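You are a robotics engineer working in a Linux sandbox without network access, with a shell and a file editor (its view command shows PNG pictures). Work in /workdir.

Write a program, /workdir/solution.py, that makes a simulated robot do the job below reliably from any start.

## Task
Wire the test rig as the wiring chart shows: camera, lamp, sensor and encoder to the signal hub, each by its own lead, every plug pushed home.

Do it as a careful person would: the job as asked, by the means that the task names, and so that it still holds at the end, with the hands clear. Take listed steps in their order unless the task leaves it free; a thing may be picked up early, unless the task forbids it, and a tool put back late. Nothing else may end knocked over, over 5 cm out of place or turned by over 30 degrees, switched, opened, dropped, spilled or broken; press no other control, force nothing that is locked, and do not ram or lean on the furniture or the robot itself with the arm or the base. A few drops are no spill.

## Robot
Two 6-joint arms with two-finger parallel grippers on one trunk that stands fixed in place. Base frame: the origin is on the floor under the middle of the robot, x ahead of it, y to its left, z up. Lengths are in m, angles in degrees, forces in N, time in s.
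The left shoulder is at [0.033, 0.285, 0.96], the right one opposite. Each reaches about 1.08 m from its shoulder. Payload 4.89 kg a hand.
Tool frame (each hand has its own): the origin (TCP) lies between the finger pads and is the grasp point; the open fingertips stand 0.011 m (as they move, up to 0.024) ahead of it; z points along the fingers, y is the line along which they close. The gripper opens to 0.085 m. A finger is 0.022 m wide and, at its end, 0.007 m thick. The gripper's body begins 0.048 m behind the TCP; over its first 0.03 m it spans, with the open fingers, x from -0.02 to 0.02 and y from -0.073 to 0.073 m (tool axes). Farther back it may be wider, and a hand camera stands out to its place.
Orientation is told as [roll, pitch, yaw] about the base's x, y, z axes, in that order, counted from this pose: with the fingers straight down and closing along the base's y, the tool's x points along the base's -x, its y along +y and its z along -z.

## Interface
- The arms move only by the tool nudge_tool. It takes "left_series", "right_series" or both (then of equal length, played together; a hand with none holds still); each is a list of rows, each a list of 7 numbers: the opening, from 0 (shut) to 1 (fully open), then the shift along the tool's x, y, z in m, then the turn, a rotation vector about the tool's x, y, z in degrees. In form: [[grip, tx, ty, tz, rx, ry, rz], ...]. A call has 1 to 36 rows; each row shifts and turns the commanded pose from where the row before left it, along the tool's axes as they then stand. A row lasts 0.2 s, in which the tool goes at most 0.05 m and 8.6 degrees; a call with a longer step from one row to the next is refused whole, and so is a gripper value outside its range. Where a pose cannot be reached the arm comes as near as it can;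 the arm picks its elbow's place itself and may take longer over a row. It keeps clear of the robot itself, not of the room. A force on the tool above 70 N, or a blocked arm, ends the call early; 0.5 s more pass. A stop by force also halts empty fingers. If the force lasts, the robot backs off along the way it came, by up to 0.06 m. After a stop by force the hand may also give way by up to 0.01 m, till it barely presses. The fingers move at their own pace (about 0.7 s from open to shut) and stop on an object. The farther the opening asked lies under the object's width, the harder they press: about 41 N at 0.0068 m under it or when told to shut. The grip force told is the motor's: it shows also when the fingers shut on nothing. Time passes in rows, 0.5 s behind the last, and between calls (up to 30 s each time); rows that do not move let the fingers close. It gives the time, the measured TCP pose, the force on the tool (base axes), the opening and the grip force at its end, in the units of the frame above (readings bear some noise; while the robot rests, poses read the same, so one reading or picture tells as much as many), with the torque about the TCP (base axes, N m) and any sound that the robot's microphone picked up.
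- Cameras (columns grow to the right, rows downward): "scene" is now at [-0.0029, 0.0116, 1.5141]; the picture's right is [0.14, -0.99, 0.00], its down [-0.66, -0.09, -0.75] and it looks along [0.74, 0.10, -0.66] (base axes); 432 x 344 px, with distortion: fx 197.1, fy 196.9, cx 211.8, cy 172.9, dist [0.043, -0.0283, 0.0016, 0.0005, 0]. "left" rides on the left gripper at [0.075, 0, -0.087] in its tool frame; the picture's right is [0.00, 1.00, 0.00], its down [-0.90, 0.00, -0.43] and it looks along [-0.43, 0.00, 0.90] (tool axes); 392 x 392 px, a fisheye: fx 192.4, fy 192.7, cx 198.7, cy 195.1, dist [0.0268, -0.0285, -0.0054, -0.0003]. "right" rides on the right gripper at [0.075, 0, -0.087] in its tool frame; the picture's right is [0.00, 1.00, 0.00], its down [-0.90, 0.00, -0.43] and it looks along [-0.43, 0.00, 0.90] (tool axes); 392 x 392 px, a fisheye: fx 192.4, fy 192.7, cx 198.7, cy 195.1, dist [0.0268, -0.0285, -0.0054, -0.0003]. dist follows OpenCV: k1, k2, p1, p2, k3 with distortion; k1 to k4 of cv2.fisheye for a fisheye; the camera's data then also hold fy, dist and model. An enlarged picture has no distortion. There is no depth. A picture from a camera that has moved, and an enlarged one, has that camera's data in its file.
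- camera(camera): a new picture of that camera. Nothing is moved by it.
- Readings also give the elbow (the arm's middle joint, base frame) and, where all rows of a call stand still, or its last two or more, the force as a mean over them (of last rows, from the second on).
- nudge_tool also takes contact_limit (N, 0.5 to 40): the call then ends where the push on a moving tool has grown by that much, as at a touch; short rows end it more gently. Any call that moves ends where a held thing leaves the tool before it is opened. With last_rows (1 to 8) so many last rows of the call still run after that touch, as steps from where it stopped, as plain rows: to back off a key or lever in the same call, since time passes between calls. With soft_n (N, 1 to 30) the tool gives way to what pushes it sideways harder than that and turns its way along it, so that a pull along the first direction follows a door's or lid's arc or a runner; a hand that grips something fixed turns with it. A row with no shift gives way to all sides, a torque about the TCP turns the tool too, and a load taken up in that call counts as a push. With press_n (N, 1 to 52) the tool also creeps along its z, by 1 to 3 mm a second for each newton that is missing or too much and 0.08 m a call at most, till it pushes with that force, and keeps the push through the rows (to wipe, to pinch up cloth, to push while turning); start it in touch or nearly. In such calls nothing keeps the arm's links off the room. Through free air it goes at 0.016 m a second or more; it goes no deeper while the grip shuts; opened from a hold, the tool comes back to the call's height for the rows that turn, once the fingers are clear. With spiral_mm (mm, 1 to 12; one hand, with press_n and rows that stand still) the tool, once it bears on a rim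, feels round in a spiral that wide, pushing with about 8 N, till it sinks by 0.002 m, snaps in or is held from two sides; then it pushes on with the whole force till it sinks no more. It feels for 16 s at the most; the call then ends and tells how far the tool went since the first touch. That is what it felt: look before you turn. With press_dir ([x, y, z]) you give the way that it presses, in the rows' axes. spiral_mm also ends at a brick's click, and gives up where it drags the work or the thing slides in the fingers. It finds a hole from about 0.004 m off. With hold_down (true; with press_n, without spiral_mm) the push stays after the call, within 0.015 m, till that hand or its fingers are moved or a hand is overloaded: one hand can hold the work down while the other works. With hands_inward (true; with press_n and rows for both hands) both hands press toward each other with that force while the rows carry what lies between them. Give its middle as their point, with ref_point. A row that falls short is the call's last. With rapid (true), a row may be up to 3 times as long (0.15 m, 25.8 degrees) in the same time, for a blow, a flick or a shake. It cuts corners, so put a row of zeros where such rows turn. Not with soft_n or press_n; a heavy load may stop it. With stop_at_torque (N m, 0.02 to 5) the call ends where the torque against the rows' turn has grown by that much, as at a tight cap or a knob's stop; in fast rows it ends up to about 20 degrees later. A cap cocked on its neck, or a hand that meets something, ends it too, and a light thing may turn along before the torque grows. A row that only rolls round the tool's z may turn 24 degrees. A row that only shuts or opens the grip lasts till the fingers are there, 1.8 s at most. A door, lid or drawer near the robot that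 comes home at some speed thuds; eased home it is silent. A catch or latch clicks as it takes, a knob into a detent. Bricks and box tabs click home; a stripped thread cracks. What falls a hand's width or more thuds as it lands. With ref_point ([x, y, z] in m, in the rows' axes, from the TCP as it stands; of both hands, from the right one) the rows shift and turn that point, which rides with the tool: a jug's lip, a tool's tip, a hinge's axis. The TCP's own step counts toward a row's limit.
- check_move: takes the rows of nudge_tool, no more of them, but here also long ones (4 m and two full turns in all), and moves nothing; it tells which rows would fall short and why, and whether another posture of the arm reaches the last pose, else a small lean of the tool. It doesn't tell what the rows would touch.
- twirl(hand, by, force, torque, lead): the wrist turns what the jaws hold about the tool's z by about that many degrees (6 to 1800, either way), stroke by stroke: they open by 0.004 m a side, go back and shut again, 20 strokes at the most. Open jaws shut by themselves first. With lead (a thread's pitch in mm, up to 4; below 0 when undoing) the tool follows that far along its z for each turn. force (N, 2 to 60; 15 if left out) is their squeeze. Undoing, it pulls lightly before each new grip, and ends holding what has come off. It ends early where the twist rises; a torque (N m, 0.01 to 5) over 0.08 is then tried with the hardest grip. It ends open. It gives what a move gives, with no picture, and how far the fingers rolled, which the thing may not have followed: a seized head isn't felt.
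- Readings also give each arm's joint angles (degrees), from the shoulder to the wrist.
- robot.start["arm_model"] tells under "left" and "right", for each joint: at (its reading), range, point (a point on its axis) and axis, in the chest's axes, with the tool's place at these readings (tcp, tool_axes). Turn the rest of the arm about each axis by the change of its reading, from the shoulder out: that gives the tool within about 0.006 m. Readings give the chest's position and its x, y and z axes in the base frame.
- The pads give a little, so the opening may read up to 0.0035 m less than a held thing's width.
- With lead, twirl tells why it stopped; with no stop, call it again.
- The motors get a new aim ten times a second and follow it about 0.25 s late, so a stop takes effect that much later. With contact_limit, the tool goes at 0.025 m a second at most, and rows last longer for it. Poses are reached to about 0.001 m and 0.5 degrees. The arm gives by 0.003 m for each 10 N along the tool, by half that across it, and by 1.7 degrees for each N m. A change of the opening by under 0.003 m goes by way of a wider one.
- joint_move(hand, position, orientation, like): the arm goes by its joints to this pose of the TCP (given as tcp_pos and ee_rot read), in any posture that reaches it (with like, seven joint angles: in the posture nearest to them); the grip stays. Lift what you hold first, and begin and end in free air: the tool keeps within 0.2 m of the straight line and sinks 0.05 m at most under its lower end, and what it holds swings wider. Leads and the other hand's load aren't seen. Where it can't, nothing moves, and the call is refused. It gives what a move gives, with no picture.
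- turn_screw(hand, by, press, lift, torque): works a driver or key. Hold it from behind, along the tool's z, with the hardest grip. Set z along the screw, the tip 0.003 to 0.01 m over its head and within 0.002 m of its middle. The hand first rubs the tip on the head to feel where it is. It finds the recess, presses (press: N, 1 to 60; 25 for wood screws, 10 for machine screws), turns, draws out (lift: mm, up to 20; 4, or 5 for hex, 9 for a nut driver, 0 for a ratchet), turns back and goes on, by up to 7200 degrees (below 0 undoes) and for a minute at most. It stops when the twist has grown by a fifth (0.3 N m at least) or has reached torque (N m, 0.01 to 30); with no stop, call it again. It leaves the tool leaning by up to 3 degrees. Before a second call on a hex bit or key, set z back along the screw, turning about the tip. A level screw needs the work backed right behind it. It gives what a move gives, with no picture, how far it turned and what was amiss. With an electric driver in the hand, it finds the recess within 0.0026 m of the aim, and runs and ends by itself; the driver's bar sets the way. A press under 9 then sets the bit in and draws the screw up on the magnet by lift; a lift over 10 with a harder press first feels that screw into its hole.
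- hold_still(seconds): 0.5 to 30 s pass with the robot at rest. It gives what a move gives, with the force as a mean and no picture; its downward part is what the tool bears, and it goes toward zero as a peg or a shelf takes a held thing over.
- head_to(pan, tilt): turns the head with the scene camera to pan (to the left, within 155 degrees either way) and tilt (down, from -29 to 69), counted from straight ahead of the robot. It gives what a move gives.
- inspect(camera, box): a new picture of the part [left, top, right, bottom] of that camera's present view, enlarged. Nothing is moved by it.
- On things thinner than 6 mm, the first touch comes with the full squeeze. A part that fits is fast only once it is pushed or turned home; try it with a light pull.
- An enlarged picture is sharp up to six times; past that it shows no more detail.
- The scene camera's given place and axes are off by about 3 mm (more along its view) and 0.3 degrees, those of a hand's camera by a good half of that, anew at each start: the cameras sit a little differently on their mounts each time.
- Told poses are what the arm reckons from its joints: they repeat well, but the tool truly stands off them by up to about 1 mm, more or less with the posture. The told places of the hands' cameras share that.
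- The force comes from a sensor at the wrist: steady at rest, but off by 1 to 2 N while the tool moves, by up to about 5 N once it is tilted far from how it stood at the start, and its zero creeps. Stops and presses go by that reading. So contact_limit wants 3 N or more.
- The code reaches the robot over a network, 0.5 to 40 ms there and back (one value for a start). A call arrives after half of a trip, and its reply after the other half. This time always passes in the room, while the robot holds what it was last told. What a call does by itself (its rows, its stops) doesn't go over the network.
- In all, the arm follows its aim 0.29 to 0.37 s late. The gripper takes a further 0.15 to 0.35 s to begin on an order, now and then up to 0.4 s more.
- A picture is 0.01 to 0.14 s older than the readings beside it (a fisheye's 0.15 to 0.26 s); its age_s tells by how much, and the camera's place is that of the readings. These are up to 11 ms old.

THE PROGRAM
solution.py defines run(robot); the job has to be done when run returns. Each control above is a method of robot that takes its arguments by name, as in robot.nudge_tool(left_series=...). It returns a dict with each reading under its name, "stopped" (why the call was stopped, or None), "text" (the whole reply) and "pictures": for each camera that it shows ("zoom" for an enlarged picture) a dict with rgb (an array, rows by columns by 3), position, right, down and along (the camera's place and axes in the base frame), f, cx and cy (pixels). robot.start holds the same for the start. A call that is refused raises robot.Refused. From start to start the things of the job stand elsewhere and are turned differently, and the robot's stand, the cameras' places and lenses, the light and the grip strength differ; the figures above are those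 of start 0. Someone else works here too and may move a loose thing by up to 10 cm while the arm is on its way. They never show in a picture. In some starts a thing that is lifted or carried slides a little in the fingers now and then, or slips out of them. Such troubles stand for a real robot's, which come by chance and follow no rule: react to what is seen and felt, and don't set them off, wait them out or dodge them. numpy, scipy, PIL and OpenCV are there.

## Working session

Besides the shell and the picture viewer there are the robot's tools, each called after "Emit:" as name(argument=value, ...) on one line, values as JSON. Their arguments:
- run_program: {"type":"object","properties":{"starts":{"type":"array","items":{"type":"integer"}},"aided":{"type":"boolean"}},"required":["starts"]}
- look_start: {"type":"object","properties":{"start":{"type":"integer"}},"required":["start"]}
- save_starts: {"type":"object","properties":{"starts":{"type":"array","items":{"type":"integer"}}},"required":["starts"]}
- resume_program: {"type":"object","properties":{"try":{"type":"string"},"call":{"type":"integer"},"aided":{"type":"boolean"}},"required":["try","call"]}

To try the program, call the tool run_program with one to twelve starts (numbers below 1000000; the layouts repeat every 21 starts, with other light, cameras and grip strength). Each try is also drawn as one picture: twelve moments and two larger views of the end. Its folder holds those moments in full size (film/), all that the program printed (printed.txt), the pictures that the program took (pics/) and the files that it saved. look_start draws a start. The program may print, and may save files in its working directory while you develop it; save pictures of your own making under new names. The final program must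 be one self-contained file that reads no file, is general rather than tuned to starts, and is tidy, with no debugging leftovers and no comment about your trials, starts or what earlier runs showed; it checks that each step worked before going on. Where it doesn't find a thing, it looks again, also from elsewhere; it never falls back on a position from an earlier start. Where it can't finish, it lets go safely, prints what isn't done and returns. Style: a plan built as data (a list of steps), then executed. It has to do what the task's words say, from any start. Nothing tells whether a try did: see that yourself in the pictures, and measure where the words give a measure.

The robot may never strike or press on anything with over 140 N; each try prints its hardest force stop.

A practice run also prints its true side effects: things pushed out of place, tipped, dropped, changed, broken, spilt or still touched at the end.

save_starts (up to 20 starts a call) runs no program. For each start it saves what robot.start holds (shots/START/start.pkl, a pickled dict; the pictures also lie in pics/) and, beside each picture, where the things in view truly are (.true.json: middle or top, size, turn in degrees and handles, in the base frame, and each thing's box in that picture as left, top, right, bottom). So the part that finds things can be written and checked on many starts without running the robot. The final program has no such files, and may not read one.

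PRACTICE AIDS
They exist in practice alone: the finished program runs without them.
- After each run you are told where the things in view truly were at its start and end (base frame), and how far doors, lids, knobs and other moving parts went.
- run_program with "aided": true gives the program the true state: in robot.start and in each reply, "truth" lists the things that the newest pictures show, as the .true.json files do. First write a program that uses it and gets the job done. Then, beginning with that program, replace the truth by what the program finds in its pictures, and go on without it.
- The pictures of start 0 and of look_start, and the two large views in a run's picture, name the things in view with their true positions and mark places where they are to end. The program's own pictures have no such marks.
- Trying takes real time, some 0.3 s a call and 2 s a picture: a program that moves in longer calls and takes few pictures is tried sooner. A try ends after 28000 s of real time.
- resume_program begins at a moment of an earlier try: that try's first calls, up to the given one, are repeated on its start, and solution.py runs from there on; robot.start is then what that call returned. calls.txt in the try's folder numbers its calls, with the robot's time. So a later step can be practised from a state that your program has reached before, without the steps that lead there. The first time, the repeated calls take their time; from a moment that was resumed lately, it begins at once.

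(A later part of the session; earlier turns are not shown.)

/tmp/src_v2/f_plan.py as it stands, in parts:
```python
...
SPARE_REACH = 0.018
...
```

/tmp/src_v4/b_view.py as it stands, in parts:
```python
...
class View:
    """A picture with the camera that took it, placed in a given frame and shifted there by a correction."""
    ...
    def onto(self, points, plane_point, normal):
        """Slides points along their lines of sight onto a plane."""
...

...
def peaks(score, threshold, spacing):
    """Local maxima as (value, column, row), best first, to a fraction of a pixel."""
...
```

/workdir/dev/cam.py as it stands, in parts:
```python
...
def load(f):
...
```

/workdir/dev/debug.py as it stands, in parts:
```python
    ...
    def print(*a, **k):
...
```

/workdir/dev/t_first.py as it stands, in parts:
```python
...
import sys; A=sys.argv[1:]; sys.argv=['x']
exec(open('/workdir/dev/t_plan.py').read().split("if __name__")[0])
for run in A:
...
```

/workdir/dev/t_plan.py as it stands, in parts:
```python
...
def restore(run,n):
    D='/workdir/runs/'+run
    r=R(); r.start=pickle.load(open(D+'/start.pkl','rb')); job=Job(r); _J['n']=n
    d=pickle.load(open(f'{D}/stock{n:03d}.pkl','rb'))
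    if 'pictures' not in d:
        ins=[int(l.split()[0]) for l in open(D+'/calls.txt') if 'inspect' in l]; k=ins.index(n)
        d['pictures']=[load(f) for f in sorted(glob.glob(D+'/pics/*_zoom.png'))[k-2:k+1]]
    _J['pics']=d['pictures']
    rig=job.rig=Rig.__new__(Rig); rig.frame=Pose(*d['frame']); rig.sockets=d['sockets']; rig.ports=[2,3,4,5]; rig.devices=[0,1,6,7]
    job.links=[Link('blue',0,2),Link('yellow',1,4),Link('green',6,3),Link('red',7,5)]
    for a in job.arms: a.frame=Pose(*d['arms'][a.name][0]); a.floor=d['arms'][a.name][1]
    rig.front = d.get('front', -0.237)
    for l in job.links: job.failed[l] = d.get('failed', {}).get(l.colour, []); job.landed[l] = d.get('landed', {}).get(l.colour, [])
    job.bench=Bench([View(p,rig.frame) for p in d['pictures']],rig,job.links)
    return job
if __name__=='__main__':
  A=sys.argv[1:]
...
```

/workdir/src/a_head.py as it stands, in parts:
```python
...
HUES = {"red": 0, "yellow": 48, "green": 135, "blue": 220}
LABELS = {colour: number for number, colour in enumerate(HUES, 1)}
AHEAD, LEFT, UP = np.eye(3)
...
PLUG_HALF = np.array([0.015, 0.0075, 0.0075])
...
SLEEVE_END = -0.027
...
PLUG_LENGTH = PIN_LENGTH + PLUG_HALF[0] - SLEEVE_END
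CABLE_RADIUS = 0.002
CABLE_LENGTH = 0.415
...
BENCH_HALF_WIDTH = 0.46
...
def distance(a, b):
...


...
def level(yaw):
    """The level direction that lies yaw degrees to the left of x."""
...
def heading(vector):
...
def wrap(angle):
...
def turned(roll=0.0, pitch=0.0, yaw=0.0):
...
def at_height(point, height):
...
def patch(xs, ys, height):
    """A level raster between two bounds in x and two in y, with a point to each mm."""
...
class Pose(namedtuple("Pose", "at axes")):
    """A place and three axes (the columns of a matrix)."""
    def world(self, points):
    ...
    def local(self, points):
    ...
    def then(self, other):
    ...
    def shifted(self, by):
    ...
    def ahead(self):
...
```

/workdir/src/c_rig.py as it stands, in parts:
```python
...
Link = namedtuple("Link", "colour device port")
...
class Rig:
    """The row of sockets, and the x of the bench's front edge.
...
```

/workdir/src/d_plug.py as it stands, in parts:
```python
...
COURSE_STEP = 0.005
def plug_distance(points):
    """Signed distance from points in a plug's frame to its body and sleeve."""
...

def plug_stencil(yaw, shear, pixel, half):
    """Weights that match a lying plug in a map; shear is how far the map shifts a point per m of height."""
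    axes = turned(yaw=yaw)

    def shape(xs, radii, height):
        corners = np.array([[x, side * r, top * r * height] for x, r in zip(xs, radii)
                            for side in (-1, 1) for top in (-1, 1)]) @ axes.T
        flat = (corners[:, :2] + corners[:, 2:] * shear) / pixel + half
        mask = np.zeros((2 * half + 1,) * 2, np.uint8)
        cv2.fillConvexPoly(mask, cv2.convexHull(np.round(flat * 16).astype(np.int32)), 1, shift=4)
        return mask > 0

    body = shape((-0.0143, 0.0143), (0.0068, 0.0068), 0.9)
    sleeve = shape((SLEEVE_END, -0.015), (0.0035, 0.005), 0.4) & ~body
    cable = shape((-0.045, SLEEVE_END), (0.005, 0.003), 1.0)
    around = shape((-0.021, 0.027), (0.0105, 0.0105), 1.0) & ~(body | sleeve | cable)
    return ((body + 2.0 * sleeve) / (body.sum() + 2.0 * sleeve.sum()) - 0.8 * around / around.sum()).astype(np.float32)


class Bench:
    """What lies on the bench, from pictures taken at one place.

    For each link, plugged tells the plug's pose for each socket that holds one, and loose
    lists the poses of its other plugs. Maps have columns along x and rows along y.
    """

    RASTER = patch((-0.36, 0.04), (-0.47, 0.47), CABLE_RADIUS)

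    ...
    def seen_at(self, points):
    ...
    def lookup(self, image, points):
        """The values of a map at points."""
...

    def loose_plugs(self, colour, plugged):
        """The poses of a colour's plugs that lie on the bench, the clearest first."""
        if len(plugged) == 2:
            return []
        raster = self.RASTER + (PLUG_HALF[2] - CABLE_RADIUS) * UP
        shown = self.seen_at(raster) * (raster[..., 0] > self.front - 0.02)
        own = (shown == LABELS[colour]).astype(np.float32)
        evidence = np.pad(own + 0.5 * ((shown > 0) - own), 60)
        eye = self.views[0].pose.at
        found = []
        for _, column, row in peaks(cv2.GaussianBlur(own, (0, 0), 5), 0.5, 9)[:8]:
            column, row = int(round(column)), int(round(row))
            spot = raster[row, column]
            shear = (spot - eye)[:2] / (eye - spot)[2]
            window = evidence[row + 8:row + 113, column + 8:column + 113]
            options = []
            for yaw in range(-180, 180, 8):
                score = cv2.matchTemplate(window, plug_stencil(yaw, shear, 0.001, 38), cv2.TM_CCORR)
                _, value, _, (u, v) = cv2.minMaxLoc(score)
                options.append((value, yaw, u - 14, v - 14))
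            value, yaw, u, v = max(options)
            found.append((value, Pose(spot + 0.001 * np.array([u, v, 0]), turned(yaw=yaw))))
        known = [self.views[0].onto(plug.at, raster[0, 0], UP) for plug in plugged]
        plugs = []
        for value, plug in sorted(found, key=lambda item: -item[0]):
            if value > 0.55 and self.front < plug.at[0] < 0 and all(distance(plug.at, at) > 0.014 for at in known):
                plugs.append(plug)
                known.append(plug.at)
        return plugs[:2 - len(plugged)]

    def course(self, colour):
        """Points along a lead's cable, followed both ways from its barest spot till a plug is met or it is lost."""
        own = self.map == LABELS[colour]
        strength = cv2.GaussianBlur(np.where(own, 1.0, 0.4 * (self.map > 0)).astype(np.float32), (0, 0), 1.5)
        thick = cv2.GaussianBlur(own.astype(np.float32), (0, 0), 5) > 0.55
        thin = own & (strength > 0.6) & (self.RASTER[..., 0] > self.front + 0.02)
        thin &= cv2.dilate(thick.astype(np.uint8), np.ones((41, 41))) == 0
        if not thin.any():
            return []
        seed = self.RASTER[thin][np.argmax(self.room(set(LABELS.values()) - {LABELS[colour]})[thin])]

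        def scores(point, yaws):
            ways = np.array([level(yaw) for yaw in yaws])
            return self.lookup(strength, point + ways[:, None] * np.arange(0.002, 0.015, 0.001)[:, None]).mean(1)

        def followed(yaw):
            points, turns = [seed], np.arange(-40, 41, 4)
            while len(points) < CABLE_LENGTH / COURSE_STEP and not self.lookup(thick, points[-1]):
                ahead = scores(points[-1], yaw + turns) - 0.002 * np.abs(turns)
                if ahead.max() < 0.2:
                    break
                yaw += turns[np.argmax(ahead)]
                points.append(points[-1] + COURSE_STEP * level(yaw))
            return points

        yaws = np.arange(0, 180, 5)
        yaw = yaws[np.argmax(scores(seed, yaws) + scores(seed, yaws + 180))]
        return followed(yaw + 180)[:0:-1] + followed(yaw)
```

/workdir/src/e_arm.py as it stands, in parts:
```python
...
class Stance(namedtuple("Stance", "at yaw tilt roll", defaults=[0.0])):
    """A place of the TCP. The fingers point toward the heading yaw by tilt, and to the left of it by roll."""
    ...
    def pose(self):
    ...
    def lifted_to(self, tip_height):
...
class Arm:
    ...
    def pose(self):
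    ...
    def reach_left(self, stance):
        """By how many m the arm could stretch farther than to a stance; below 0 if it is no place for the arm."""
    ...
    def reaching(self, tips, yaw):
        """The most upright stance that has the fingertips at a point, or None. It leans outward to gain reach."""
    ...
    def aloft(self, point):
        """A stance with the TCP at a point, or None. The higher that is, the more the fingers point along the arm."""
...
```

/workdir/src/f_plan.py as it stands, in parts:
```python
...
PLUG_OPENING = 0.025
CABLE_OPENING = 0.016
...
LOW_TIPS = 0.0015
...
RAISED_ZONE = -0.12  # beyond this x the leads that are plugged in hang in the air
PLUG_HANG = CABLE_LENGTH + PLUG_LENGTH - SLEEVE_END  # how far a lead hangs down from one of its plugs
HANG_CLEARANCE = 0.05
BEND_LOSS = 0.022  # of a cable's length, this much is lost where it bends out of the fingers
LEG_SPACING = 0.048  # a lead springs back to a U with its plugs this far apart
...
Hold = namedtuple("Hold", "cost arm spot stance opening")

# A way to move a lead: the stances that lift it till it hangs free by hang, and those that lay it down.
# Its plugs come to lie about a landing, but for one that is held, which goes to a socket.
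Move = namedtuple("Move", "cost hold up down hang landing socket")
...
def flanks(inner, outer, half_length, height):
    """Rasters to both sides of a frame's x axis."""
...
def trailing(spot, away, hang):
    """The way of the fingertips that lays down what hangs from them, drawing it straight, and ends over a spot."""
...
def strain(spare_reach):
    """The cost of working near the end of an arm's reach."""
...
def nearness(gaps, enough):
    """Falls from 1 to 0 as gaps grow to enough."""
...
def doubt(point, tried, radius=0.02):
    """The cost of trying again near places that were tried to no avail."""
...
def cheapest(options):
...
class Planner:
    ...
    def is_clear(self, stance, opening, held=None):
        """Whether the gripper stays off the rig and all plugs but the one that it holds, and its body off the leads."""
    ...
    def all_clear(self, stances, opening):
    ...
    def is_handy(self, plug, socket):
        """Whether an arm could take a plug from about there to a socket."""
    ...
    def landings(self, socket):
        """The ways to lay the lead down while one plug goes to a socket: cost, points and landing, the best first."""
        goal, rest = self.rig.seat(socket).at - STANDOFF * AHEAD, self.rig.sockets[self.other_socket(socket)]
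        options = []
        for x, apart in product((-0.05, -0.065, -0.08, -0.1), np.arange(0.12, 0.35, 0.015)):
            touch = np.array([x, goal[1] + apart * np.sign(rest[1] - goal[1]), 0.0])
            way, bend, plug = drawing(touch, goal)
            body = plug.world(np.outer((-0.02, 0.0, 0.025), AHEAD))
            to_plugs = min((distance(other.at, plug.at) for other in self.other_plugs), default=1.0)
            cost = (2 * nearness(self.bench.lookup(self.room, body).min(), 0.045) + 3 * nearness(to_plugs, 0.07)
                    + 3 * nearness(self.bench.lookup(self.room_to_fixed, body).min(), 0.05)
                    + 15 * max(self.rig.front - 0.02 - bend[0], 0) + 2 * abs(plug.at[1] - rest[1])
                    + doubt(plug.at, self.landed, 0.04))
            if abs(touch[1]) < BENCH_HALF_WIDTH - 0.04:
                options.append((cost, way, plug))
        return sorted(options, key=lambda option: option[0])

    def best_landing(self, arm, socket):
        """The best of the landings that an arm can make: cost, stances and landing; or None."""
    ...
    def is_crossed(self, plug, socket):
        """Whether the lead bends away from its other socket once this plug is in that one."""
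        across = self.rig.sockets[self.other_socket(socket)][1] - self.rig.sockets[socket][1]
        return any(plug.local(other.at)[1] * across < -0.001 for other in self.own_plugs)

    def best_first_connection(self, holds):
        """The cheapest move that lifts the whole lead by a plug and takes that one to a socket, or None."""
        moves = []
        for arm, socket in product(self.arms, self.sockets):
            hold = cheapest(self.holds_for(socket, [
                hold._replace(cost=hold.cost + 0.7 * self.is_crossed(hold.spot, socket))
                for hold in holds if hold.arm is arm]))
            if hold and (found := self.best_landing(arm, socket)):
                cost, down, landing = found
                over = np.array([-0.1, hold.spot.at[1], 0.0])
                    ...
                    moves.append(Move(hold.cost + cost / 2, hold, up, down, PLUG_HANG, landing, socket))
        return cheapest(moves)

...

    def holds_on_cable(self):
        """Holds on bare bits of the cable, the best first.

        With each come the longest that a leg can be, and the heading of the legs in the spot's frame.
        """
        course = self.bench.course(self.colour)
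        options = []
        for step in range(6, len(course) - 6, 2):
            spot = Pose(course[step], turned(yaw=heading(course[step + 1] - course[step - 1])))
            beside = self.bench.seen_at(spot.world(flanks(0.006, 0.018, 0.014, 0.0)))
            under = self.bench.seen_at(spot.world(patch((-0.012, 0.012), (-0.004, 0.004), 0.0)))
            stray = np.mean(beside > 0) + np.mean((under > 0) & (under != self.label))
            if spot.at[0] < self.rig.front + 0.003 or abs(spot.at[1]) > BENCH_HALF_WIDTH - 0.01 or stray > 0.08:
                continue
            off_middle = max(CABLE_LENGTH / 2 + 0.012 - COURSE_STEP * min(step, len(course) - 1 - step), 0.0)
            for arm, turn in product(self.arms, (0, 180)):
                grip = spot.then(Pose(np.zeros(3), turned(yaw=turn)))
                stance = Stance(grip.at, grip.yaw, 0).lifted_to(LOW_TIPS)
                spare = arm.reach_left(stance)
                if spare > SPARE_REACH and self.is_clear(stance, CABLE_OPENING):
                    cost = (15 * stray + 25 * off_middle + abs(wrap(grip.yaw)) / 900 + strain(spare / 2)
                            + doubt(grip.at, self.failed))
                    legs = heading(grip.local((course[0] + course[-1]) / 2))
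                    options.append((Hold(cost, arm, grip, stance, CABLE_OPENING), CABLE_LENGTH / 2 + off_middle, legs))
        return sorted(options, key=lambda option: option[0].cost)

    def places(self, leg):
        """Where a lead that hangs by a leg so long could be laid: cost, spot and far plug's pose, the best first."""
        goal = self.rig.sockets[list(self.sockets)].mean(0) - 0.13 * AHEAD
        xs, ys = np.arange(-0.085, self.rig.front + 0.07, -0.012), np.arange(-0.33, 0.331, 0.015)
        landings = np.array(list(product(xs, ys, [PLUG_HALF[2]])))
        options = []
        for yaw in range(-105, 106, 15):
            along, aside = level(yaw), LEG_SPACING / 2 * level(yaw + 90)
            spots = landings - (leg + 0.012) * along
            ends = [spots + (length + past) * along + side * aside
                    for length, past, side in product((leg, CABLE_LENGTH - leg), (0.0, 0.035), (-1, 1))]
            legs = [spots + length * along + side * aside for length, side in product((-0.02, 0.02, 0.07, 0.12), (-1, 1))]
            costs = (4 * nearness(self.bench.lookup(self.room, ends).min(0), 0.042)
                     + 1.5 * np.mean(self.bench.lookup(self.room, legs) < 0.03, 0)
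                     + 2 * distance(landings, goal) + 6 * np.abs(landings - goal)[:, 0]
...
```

View /tmp/m.png

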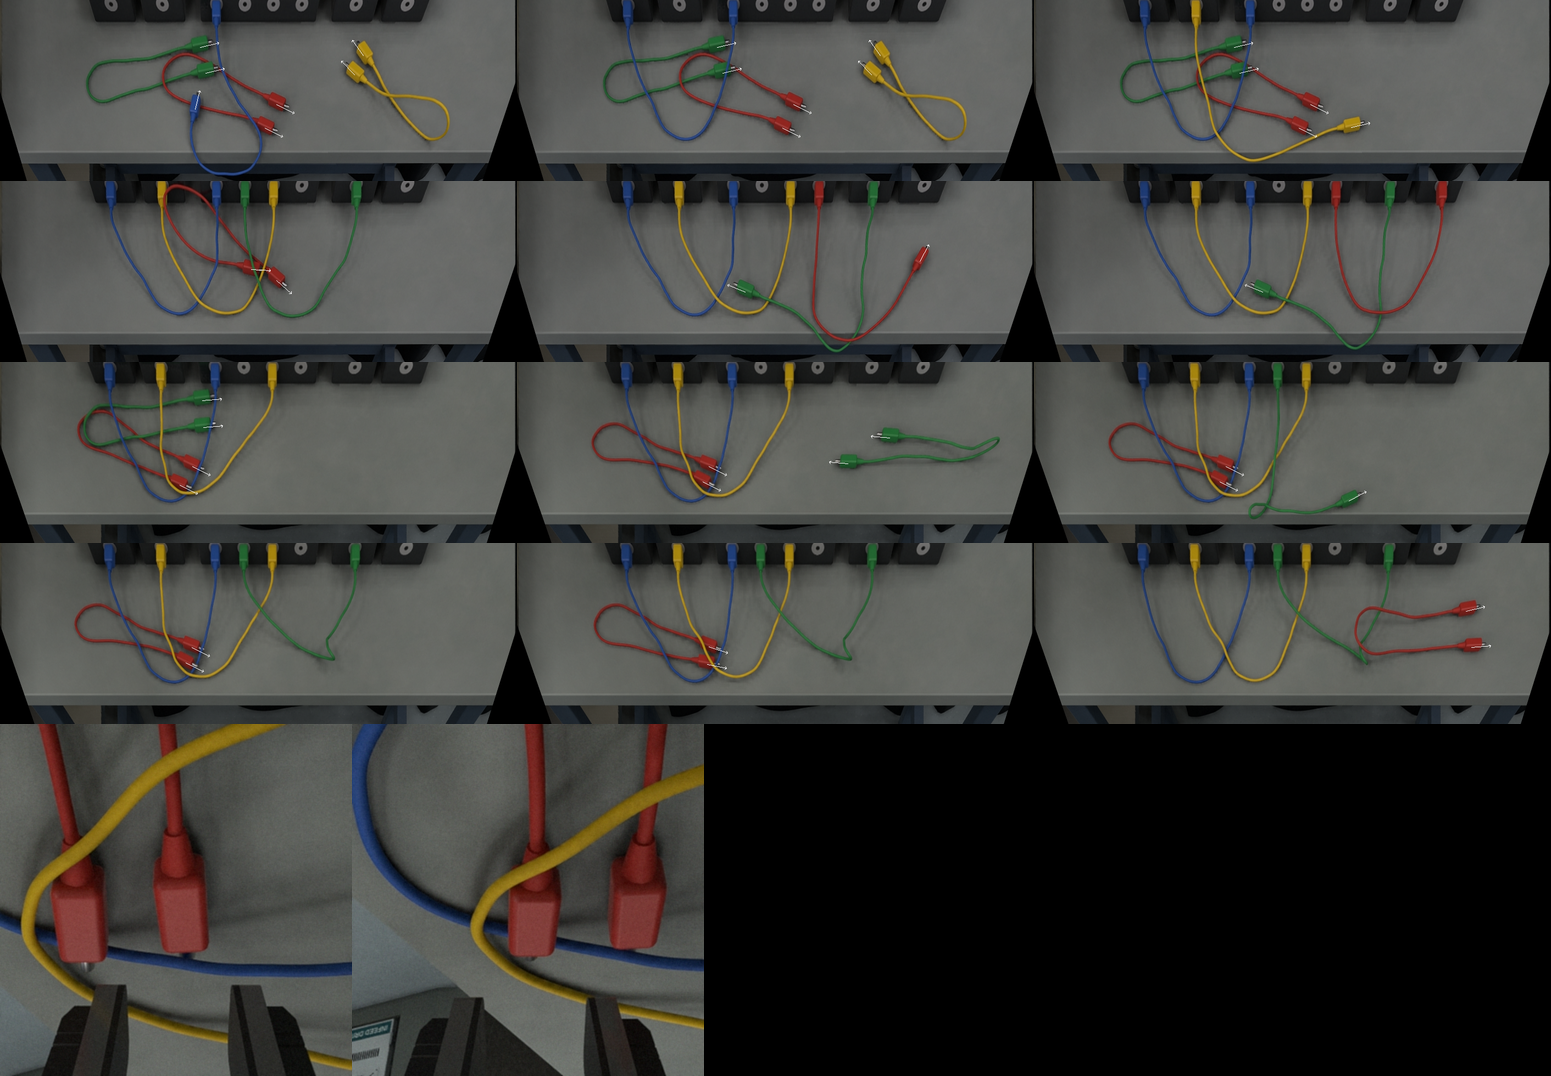

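```bash
cd /workdir && python3 - <<'E'
def rep(a,b):
    global s
    assert s.count(a)>=1, a
    s=s.replace(a,b)
p='/workdir/src/d_plug.py'; s=open(p).read()
rep('''        """Points along a lead's cable, followed both ways from its barest spot till a plug is met or it is lost."""
''','''        """Points along a lead's cable, and how far along it each lies from its middle.

        The cable is followed both ways from its barest spot, till a plug is met or it is lost.
        """
''')
rep('''            return []
        seed =''','''            return [], []
        seed =''')
rep('''        return followed(yaw + 180)[:0:-1] + followed(yaw)
''','''        points = followed(yaw + 180)[:0:-1] + followed(yaw)
        along = COURSE_STEP * (np.arange(len(points)) - (len(points) - 1) / 2)
        unseen = CABLE_LENGTH / 2 - SLEEVE_END - PLUG_HALF[0] - along[-1]
        first_at_plug, last_at_plug = self.lookup(thick, [points[0], points[-1]]).astype(int)
        return points, along + unseen * (last_at_plug - first_at_plug)
''')
a=s.index('    def loose_plugs(self'); b=s.index('    def course(self')
s=s[:a]+'''    def loose_plugs(self, colour, plugged):
        """The poses of a colour's plugs that lie on the bench, the clearest first."""
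        raster = self.RASTER + (PLUG_HALF[2] - CABLE_RADIUS) * UP
        shown = self.seen_at(raster) * (raster[..., 0] > self.front - 0.02)
        own = (shown == LABELS[colour]).astype(np.float32)
        evidence = np.pad(own + 0.5 * ((shown > 0) - own), 70)
        eye = self.views[0].pose.at
        found = []
        for _, column, row in peaks(cv2.GaussianBlur(own, (0, 0), 5), 0.5, 9)[:8] * (len(plugged) < 2):
            column, row = int(round(column)), int(round(row))
            spot = raster[row, column]
            shear = (spot - eye)[:2] / (eye - spot)[2]
            window = evidence[row:row + 141, column:column + 141]
            yaws = range(-180, 180, 8)
            scores = np.array([cv2.matchTemplate(window, plug_stencil(yaw, shear, 48), cv2.TM_CCORR) for yaw in yaws])
            for value, u, v in peaks(scores.max(0), 0.55, 5):
                yaw = yaws[np.argmax(scores[:, round(v), round(u)])]
                found.append((value, Pose(spot + 0.001 * np.array([u - 22, v - 22, 0]), turned(yaw=yaw))))
        taken = [Pose(self.views[0].onto(plug.at, raster[0, 0], UP), plug.axes) for plug in plugged]
        for _, plug in sorted(found, key=lambda item: -item[0]):
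            spine = plug.world(np.outer((-0.015, 0.0, 0.01), AHEAD))
            if self.front - 0.005 < plug.at[0] < 0 and all(plug_distance(other.local(spine)).min() > 0.004 for other in taken):
                taken.append(plug)
        return taken[len(plugged):2]

'''+s[b:]
a=s.index('def plug_stencil('); b=s.index('class Bench:')
s=s[:a]+'''def plug_stencil(yaw, shear, half):
    """Weights that match a lying plug in a map; shear is how far the map shifts a point per m of height."""
    axes = turned(yaw=yaw)

    def shape(xs, radii, height):
        corners = np.array([[x, side * r, top * r * height] for x, r in zip(xs, radii)
                            for side in (-1, 1) for top in (-1, 1)]) @ axes.T
        flat = 1000 * (corners[:, :2] + corners[:, 2:] * shear) + half
        mask = np.zeros((2 * half + 1,) * 2, np.uint8)
        cv2.fillConvexPoly(mask, cv2.convexHull(np.round(flat * 16).astype(np.int32)), 1, shift=4)
        return mask > 0

    body = shape((-0.0143, 0.0143), (0.0068, 0.0068), 0.9)
    sleeve = shape((SLEEVE_END, -0.015), (0.0035, 0.005), 0.4) & ~body
    cable = shape((-0.04, SLEEVE_END), (0.005, 0.003), 1.0) & ~(body | sleeve)
    around = shape((-0.021, 0.027), (0.0105, 0.0105), 1.0) & ~(body | sleeve | cable)
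    inside = body + 2.0 * sleeve + CW * cable
    return (inside / (inside.sum() - 0.55 * CW * cable.sum()) - AW * around / around.sum()).astype(np.float32)


CW = 1.5
AW = 0.8


'''+s[b:]
open(p,'w').write(s)

p='/workdir/src/f_plan.py'; s=open(p).read()
rep('0.7 * self.is_crossed','1.2 * self.is_crossed')
rep('''        return any(plug.local(other.at)[1] * across < -0.001 for other in self.own_plugs)
''','''        return any(plug.local(other.at)[1] * across < -0.001 for other in self.loose if not self.plugged)

    def hoisting(self, hold):
        """The stances that lift a held plug till its lead hangs free, or None.

        A lead that meets a fixed one is drawn out lengthwise meanwhile, so that it does not lift that one.
        """
        trapped = np.any(self.room_to_fixed[self.bench.map == self.label] < 0.002)
        first = hold.stance.shifted(0.05 * UP + min(-0.06 - hold.spot.at[0], 0) * AHEAD)
        for pull in (0.3, 0.22, 0.14, 0.0):
            shift = trapped * pull * hold.spot.ahead[1]
            way = [first, *(hold.arm.aloft(np.array([-0.1, np.clip(first.at[1] + share * shift, -0.35, 0.35), height]))
                            for share, height in ((0.8, 0.15), (1.0, 0.3), (1.0, PLUG_HANG + HANG_CLEARANCE)))]
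            if self.all_clear(way, PLUG_OPENING):
                return way
        return None
''')
a=s.index("            if hold and (found := self.best_landing"); b=s.index("        return cheapest(moves)")
s=s[:a]+'''            if hold and (up := self.hoisting(hold)) and (found := self.best_landing(arm, socket)):
                cost, down, landing = found
                moves.append(Move(hold.cost + cost / 2, hold, up, down, PLUG_HANG, landing, socket))
'''+s[b:]
rep('doubt(plug.at, self.landed, 0.04))','doubt(plug.at, self.landed, 0.08))')
a=s.index("    def holds_on_cable(self):")
s=s[:a]+'''    def holds_on_cable(self):
        """Holds on bare bits of the cable, the best first, each with its legs."""
        course, from_middle = self.bench.course(self.colour)
        lead = self.bench.RASTER[self.bench.map == self.label]
        options = []
        for step in range(3, len(course) - 3, 2):
            outward = np.copysign(1, from_middle[step]) * (course[step + 1] - course[step - 1])
            spot, off_middle = Pose(course[step], turned(yaw=heading(outward))), abs(from_middle[step])
            beside = self.bench.seen_at(spot.world(flanks(0.006, 0.018, 0.014, 0.0)))
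            under = self.bench.seen_at(spot.world(patch((-0.012, 0.012), (-0.004, 0.004), 0.0)))
            stray = np.mean(beside > 0) + np.mean((under > 0) & (under != self.label))
            if spot.at[0] < self.rig.front + 0.003 or abs(spot.at[1]) > BENCH_HALF_WIDTH - 0.01 or stray > 0.08:
                continue
            inside = np.copysign(90, spot.local(lead.mean(0))[1])
            for arm, turn in product(self.arms, (0, 180)):
                grip = spot.then(Pose(np.zeros(3), turned(yaw=turn)))
                stance = Stance(grip.at, grip.yaw, 0).lifted_to(LOW_TIPS)
                spare = arm.reach_left(stance)
                if spare > SPARE_REACH and self.is_clear(stance, CABLE_OPENING):
                    cost = (15 * stray + 25 * min(off_middle, 0.06 + off_middle / 4) + abs(wrap(grip.yaw)) / 900
                            + strain(spare / 2) + doubt(grip.at, self.failed, 0.05))
                    legs = Legs(CABLE_LENGTH / 2 + off_middle, inside - turn, -inside * min(off_middle / 0.15, 0.9))
                    options.append((Hold(cost, arm, grip, stance, CABLE_OPENING), legs))
        return sorted(options, key=lambda option: option[0].cost)

    def places(self, legs):
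        """Where a lead that hangs by its cable could be laid: cost, held spot and far plug's pose, the best first."""
        goal = self.rig.sockets[list(self.sockets)].mean(0) - 0.13 * AHEAD
        xs, ys = np.arange(-0.085, self.rig.front + 0.07, -0.012), np.arange(-0.36, 0.361, 0.015)
        landings = np.array(list(product(xs, ys, [PLUG_HALF[2]])))
        options = []
        for yaw in range(-105, 106, 15):
            along, aside = level(yaw), LEG_SPACING / 2 * level(yaw + 90)
            spots = landings - (legs.longer + 0.012) * along
            near = spots + (CABLE_LENGTH - legs.longer + 0.012) * level(yaw + legs.splay)
            plugs = [[end + past * along + side * aside for past, side in product((-0.015, 0.025), (-1, 1))]
                     for end in (landings, near)]
            cables = [spots + length * along + side * aside for length, side in product((-0.02, 0.02, 0.07, 0.12), (-1, 1))]
            costs = (np.dot((2.5, 1.5), nearness(self.bench.lookup(self.room, plugs).min(1), 0.042))
                     + 1.5 * np.mean(self.bench.lookup(self.room, cables) < 0.03, 0)
                     + 2 * distance(landings, goal) + 6 * np.abs(landings - goal)[:, 0]
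                     + 15 * np.maximum(spots[:, 0] - RAISED_ZONE, 0))
            fine = np.all([(self.rig.front + margin < points[:, 0]) & (points[:, 0] < -0.05)
                           & (np.abs(points[:, 1]) < BENCH_HALF_WIDTH - 0.045)
                           for points, margin in ((spots, 0.05), (near, 0.07))], 0)
            options += [(cost, spot, Pose(landing, turned(yaw=yaw)))
                        for cost, spot, landing in zip(costs[fine], spots[fine], landings[fine])]
        return sorted(options, key=lambda option: option[0])

    def lifting(self, hold, hang):
        """The stances that lift a held cable till its plugs hang free, or None.

        It is first drawn toward the rig and outward, so that it drags no other lead over the bench's edge.
        """
        top = at_height(hold.spot.at, hang + HANG_CLEARANCE)
        inward = max(-0.09 - top[0], 0) * AHEAD
        away = np.sign(top[1] - self.bench.RASTER[self.bench.map == self.label][:, 1].mean()) * LEFT
        for shift in (inward + 0.05 * away, inward, inward - 0.04 * away, 0.0):
            way = [hold.arm.reaching(point, hold.spot.yaw) for point in (at_height(top + shift, 0.05), top + shift)]
            if self.all_clear(way, CABLE_OPENING):
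                return way
        return None

    def best_relocation(self):
        """The cheapest move that lifts the whole lead by its cable and lays it where its plugs are free, or None."""
        moves = []
        for hold, legs in self.holds_on_cable()[:24]:
            hang = legs.longer + PLUG_LENGTH - BEND_LOSS
            if len(moves) < 6 and (up := self.lifting(hold, hang)):
                for cost, spot, landing in self.places(legs)[:400]:
                    points = trailing(spot, -landing.ahead, hang)
                    down = [hold.arm.reaching(point, landing.yaw - legs.heading) for point in points]
                    if self.all_clear(down, CABLE_OPENING) and any(self.is_handy(landing, s) for s in self.sockets):
                        cost += hold.cost + doubt(landing.at, self.landed, 0.04)
                        moves.append(Move(cost / 2, hold, up, down, hang, landing, None))
                        break
        return cheapest(moves)

'''
rep('''# A way to move a lead:''','''# The two parts of a cable to either side of a hold: the length of the longer, the heading in which that
# one is laid down, counted from the fingers', and by how much the shorter then turns away from it.
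Legs = namedtuple("Legs", "longer heading splay")

# A way to move a lead:''')
open(p,'w').write(s)
E
./build.sh && cat > dev/t_loose.py <<'E'
"""compares the plug finder with the truth on saved surveys that have a fit file with truth right after them"""
import sys; A=sys.argv[1:]; sys.argv=['x']
exec(open('/workdir/dev/t_plan.py').read().split("if __name__")[0])
Bench.__init__=_stock
cases=[]
for f in sorted(glob.glob('/workdir/runs/01[18]_*/stock*.pkl')+glob.glob('/workdir/runs/023_*/stock*.pkl')):
    n=int(f[-7:-4]); g=f.replace(f'stock{n:03d}',f'fit{n+2:03d}')
    if os.path.exists(g): cases.append((f,g))
links=[Link('blue',0,2),Link('yellow',1,4),Link('green',6,3),Link('red',7,5)]
B=[]; seen=set()
for f,g in cases[::int(A[0])]:
    d=pickle.load(open(f,'rb')); T=pickle.load(open(g,'rb'))['truth']; T=T['things'] if isinstance(T,dict) else T
    rig=Rig.__new__(Rig); rig.frame=Pose(*d['frame']); rig.sockets=d['sockets']; rig.front=-0.237
    fr=Pose(*d['arms']['left'][0])
    tr={c:[(fr.local(t['centre'])) for t in T if t['name']==c+' plug'] for c in HUES}
    key=(f.split('/')[3],str(np.round([p for c in tr for p in tr[c]],2)))
    if key in seen: continue
    seen.add(key)
    b=Bench([View(p,rig.frame) for p in d['pictures']],rig,links); b.cache=b.seen_at(b.RASTER + (PLUG_HALF[2] - CABLE_RADIUS) * UP); b.seen_at=(lambda c: lambda p: c)(b.cache); b.views=b.views[:1]
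    B.append((f,b,tr))
for CW,AW in eval(A[1]):
    ok=0; bad=[]; miss=[]; err=[]
    for f,b,tr in B:
        for l in links:
            found=b.loose_plugs(l.colour,list(b.plugged[l].values()))
            true=[p for p in tr[l.colour] if p[2]<0.022 and p[2]>0 and p[0]>-0.24]
            for p in true:
                e=min([distance(p[:2],q.at[:2]) for q in found],default=1)
                if e<0.007: ok+=1; err.append(e)
                else: miss.append((f[18:-4].replace('start','').replace('stock',''),l.colour[0],round(1000*e)))
            if len(tr[l.colour])==2:
                bad+=[(f[18:-4],l.colour) for q in found if min(distance(p[:2],q.at[:2]) for p in tr[l.colour])>0.012]
    print(CW,AW,'ok',ok,'mean',round(1000*np.mean(err),2),'miss',len(miss),'false',len(bad),miss[:14],bad[:6],flush=True)
E
time python3 dev/t_loose.py 1 "[(0,0.8),(1.5,0.8),(3,0.8),(1.5,0.6)]"
```

```text
1627 solution.py
0 0.8 ok 555 mean 1.8 miss 9 false 1 [('3/105', 'y', 11), ('3/217', 'g', 1000), ('3/217', 'g', 1000), ('7/074', 'g', 49), ('7/198', 'r', 8), ('13/115', 'g', 28), ('13/213', 'g', 28), ('13/230', 'g', 28), ('13/247', 'g', 28)] [('start15/stock066', 'red')]
1.5 0.8 ok 553 mean 1.86 miss 11 false 2 [('3/105', 'y', 12), ('3/217', 'g', 1000), ('3/217', 'g', 1000), ('7/198', 'r', 8), ('13/115', 'g', 29), ('13/213', 'g', 29), ('13/230', 'g', 29), ('13/247', 'g', 29), ('19/129', 'g', 8), ('10/300', 'r', 7), ('19/124', 'r', 24)] [('start15/stock066', 'red'), ('start19/stock124', 'red')]
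3 0.8 ok 497 mean 2.0 miss 67 false 34 [('0/074', 'g', 9), ('0/089', 'g', 25), ('0/120', 'r', 10), ('0/135', 'r', 10), ('0/166', 'r', 39), ('12/073', 'g', 25), ('12/149', 'g', 34), ('12/149', 'g', 7), ('12/149', 'r', 10), ('12/164', 'r', 9), ('3/043', 'r', 12), ('3/074', 'r', 24), ('3/105', 'y', 15), ('3/105', 'y', 7)] [('start0/stock089', 'green'), ('start0/stock166', 'red'), ('start12/stock073', 'green'), ('start3/stock043', 'red'), ('start3/stock074', 'red'), ('start3/stock105', 'yellow')]
1.5 0.6 ok 551 mean 1.87 miss 13 false 4 [('3/105', 'y', 12), ('3/217', 'g', 1000), ('3/217', 'g', 1000), ('7/198', 'r', 8), ('13/115', 'g', 29), ('13/213', 'g', 29), ('13/230', 'g', 29), ('13/247', 'g', 29), ('19/129', 'g', 8), ('9/155', 'r', 17), ('9/172', 'r', 28), ('10/300', 'r', 7), ('19/124', 'r', 22)] [('start9/stock155', 'red'), ('start9/stock172', 'red'), ('start15/stock066', 'red'), ('start19/stock124', 'red')]
real	5m48.927s
user	5m37.242s
sys	0m11.764s
```

```bash
cd /workdir && wc -l src/*.py && cat build.sh && cat src/a_head.py src/b_view.py
```

```text
  130 src/a_head.py
  120 src/b_view.py
  138 src/c_rig.py
  251 src/d_plug.py
  217 src/e_arm.py
  294 src/f_plan.py
  378 src/g_job.py
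 1528 total
#!/bin/sh
cd /workdir
cat src/[a-z]_*.py > solution.py
[ "$1" = final ] || cat dev/debug.py >> solution.py
python3 -m py_compile solution.py && wc -l solution.py
"""Wires a test rig as its chart shows.

The head camera finds the sockets, reads the chart and maps the leads. Each lead is then
connected by short plans (lists of steps) that are made from the newest map. It is lifted by
one plug till it hangs free, and laid down on the way to that plug's socket so that the other
plug comes to lie on a clear spot; from there that one goes to the second socket. A lead whose
plugs are both covered is first moved by its cable. The hand cameras guide every grip and push.

Places are in the rig's frame: its origin lies on the bench under the middle of the row of
sockets, with x into their faces, y to the left and z up. Lengths are in m, angles in degrees.
"""
from collections import Counter, defaultdict, namedtuple
from functools import cached_property
from itertools import product

import cv2
import numpy as np
from numpy.lib.stride_tricks import sliding_window_view
from scipy.optimize import least_squares, linear_sum_assignment
from scipy.spatial.transform import Rotation

HANDS = {"left": 1, "right": -1}
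HUES = {"red": 0, "yellow": 48, "green": 135, "blue": 220}
LABELS = {colour: number for number, colour in enumerate(HUES, 1)}
AHEAD, LEFT, UP = np.eye(3)

# Sizes of the parts. A plug's frame lies in the middle of its body, x toward the pin.
PLUG_HALF = np.array([0.015, 0.0075, 0.0075])
PLUG_EDGE_RADIUS = 0.003
SLEEVE_END = -0.027
SLEEVE_RADII = (0.0031, 0.005)
PIN_LENGTH = 0.010
PLUG_LENGTH = PIN_LENGTH + PLUG_HALF[0] - SLEEVE_END
CABLE_RADIUS = 0.002
CABLE_LENGTH = 0.415
RING_RADIUS = 0.011
HOLE_RADIUS = 0.00325
PORT_PITCH = 0.050
SOCKET_HEIGHT = 0.030
BENCH_HALF_WIDTH = 0.46

# Blocks that the arms keep out of, as lowest and highest corner: the boxes, what stands on
# them, the chart, the table to the left of the bench, and what stands on that.
KEEP_OUT = np.array([[[0.0, -0.305, -1.0], [1.0, 0.305, 0.062]],
                     [[0.053, -0.305, -1.0], [1.0, 0.305, 0.15]],
                     [[0.18, -0.305, -1.0], [1.0, 0.305, 0.29]],
                     [[-0.33, 0.46, -1.0], [1.0, 1.0, 0.18]],
                     [[-0.2, 0.52, -1.0], [1.0, 1.0, 0.45]]])


class Setback(Exception):
    """A step did not work; the scene has to be looked at again."""


def unit(vector):
    return vector / np.linalg.norm(vector, axis=-1, keepdims=True)


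def distance(a, b):
    return np.linalg.norm(a - b, axis=-1)


def box_distance(beyond):
    """The signed distance to a box, from how far a point lies beyond it along each axis."""
    return np.linalg.norm(np.maximum(beyond, 0), axis=-1) + np.minimum(beyond.max(-1), 0)


def level(yaw):
    """The level direction that lies yaw degrees to the left of x."""
    return np.array([np.cos(np.radians(yaw)), np.sin(np.radians(yaw)), 0.0])


def heading(vector):
    return float(np.degrees(np.arctan2(vector[1], vector[0])))


def wrap(angle):
    return (angle + 180.0) % 360.0 - 180.0


def turned(roll=0.0, pitch=0.0, yaw=0.0):
    return Rotation.from_euler("xyz", [roll, pitch, yaw], degrees=True).as_matrix()


def at_height(point, height):
    return np.array([point[0], point[1], height])


def grid(corner, across, down, columns, rows):
    """Points of a flat raster, rows by columns by 3."""
    u, v = np.meshgrid(np.arange(columns), np.arange(rows))
    return corner + u[..., None] * across + v[..., None] * down


def patch(xs, ys, height):
    """A level raster between two bounds in x and two in y, with a point to each mm."""
    columns, rows = (int(round(1000 * (high - low))) + 1 for low, high in (xs, ys))
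    return grid(np.array([xs[0], ys[0], height]), 0.001 * AHEAD, 0.001 * LEFT, columns, rows)


class Pose(namedtuple("Pose", "at axes")):
    """A place and three axes (the columns of a matrix)."""

    def world(self, points):
        return np.asarray(points) @ self.axes.T + self.at

    def local(self, points):
        return (np.asarray(points) - self.at) @ self.axes

    def then(self, other):
        return Pose(self.world(other.at), self.axes @ other.axes)

    def inverse(self):
        return Pose(-self.at @ self.axes, self.axes.T)

    def shifted(self, by):
        return Pose(self.at + by, self.axes)

    @property
    def ahead(self):
        return self.axes[:, 0]

    @property
    def yaw(self):
        return heading(self.ahead)


BASE = Pose(np.zeros(3), np.eye(3))


# ---------------------------------------------------------------- pictures

class View:
    """A picture with the camera that took it, placed in a given frame and shifted there by a correction."""

    def __init__(self, picture, frame=BASE, correction=0.0):
        self.rgb = np.asarray(picture["rgb"])
        axes = np.stack([picture[key] for key in ("right", "down", "along")], 1)
        self.pose = frame.inverse().then(Pose(np.array(picture["position"], float), axes)).shifted(correction)
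        self.focal = np.array([picture["f"], picture.get("fy", picture["f"])])
        self.centre = np.array([picture["cx"], picture["cy"]])
        self.fisheye = picture.get("model") == "fisheye"
        self.size = np.array(self.rgb.shape[1::-1])

    def project(self, points):
        """Pixels of points: exact in enlarged pictures, good enough to aim in wide ones."""
        local = self.pose.local(points)
        if self.fisheye:
            off_axis = np.maximum(np.linalg.norm(local[..., :2], axis=-1, keepdims=True), 1e-9)
            flat = local[..., :2] * np.arctan2(off_axis, local[..., 2:]) / off_axis
        else:
            flat = local[..., :2] / np.maximum(local[..., 2:], 1e-6)
        return flat * self.focal + self.centre

    def box_round(self, point, radius):
        """The part of the picture to enlarge so as to see this far to either side of a point."""
        half = np.minimum(self.focal[0] * radius / distance(point, self.pose.at) / self.size[0], 0.45) * self.size
        middle = np.clip(self.project(point), half + 1, self.size - half - 1)
        return [int(round(edge)) for edge in (*(middle - half), *(middle + half))]

    def rays(self, pixels):
        flat = (np.asarray(pixels) - self.centre) / self.focal
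        return unit(np.concatenate([flat, np.ones_like(flat[..., :1])], -1) @ self.pose.axes.T)

    def onto(self, points, plane_point, normal):
        """Slides points along their lines of sight onto a plane."""
        sight = np.asarray(points) - self.pose.at
        return self.pose.at + sight * ((plane_point - self.pose.at) @ normal / (sight @ normal))[..., None]

    def margin(self, points):
        """How many pixels inside the picture each point lies."""
        pixels = self.project(points)
        return np.minimum(pixels, self.size - 1 - pixels).min(-1)

    def sample(self, image, points, mode=cv2.INTER_LINEAR):
        pixels = self.project(points).astype(np.float32)
        return cv2.remap(image, pixels[..., 0], pixels[..., 1], mode)

    def seen_at(self, points):
        """The lead colours that show at a raster of points."""
        return self.sample(self.labels, points, cv2.INTER_NEAREST)

    @cached_property
    def grey(self):
        return self.rgb.astype(np.float32).mean(2)

    @cached_property
    def hsv(self):
        """Hue, saturation and value, with the colour cast of the grey parts taken out."""
        rgb = self.rgb.astype(np.float32)
        high, low = rgb.max(2), rgb.min(2)
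        greys = rgb[(high - low < 0.3 * high) & (high > 50)]
        if len(greys) > 500:
            rgb = rgb / np.median(greys / greys.mean(1, keepdims=True), 0).astype(np.float32)
        return cv2.split(cv2.cvtColor(cv2.GaussianBlur(rgb, (0, 0), 0.6), cv2.COLOR_RGB2HSV))

    @cached_property
    def chroma(self):
        return self.hsv[1] * self.hsv[2]

    @cached_property
    def labels(self):
        """Each pixel's lead colour: a value of LABELS, else 0."""
        hue, saturation, _ = self.hsv
        nearby = cv2.dilate(self.chroma, np.ones((5, 5), np.uint8))
        coloured = (saturation > 0.3) & (self.chroma > np.maximum(20, 0.4 * nearby))
        labels = np.zeros(hue.shape, np.uint8)
        for colour, middle in HUES.items():
            labels[coloured & (np.abs(wrap(hue - middle)) < 24)] = LABELS[colour]
        return labels


def mosaic(views, layer, points, mode=cv2.INTER_LINEAR):
    """Samples a layer at a raster of points, each from the picture that shows it best."""
    best = np.argmax([view.margin(points) for view in views], 0)
    return np.choose(best, [view.sample(getattr(view, layer), points, mode) for view in views])


def peaks(score, threshold, spacing):
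    """Local maxima as (value, column, row), best first, to a fraction of a pixel."""
    size = 2 * int(spacing) + 1
    tops = (score > threshold) & (score >= cv2.dilate(score, np.ones((size, size), np.uint8)))
    found = []
    for row, column in np.argwhere(tops[1:-1, 1:-1]) + 1:
        lines = score[row, column - 1:column + 2], score[row - 1:row + 2, column]
        shift = [0.5 * (a - c) / min(a - 2 * b + c, -1e-9) for a, b, c in lines]
        found.append((float(score[row, column]), column + shift[0], row + shift[1]))
    return sorted(found, reverse=True)


def ring_match(image, pixel, radius):
    """How well each spot of a head-on picture matches a socket's ring, out to a radius."""
    half = int(round(radius / pixel))
    out = pixel * np.hypot(*np.mgrid[-half:half + 1, -half:half + 1])
    ring = np.clip(np.minimum(out - HOLE_RADIUS, RING_RADIUS - out) / pixel + 0.5, 0, 1)
    ring = cv2.GaussianBlur(ring.astype(np.float32), (0, 0), 0.7)
    return np.pad(cv2.matchTemplate(image, ring, cv2.TM_CCOEFF_NORMED), half)


def spot_ring(view, expected, reach, radius):
    """Where a ring shows on the faces within reach of its expected place, or None."""
    pixel = 0.0004
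    half = int((reach + radius) / pixel) + 2
    across, down = -pixel * LEFT, -pixel * UP
    corner = expected - half * (across + down)
    image = view.sample(view.grey, grid(corner, across, down, 2 * half + 1, 2 * half + 1))
    found = peaks(ring_match(image, pixel, radius), 0.7, 10)
    return corner + found[0][1] * across + found[0][2] * down if found else None
```

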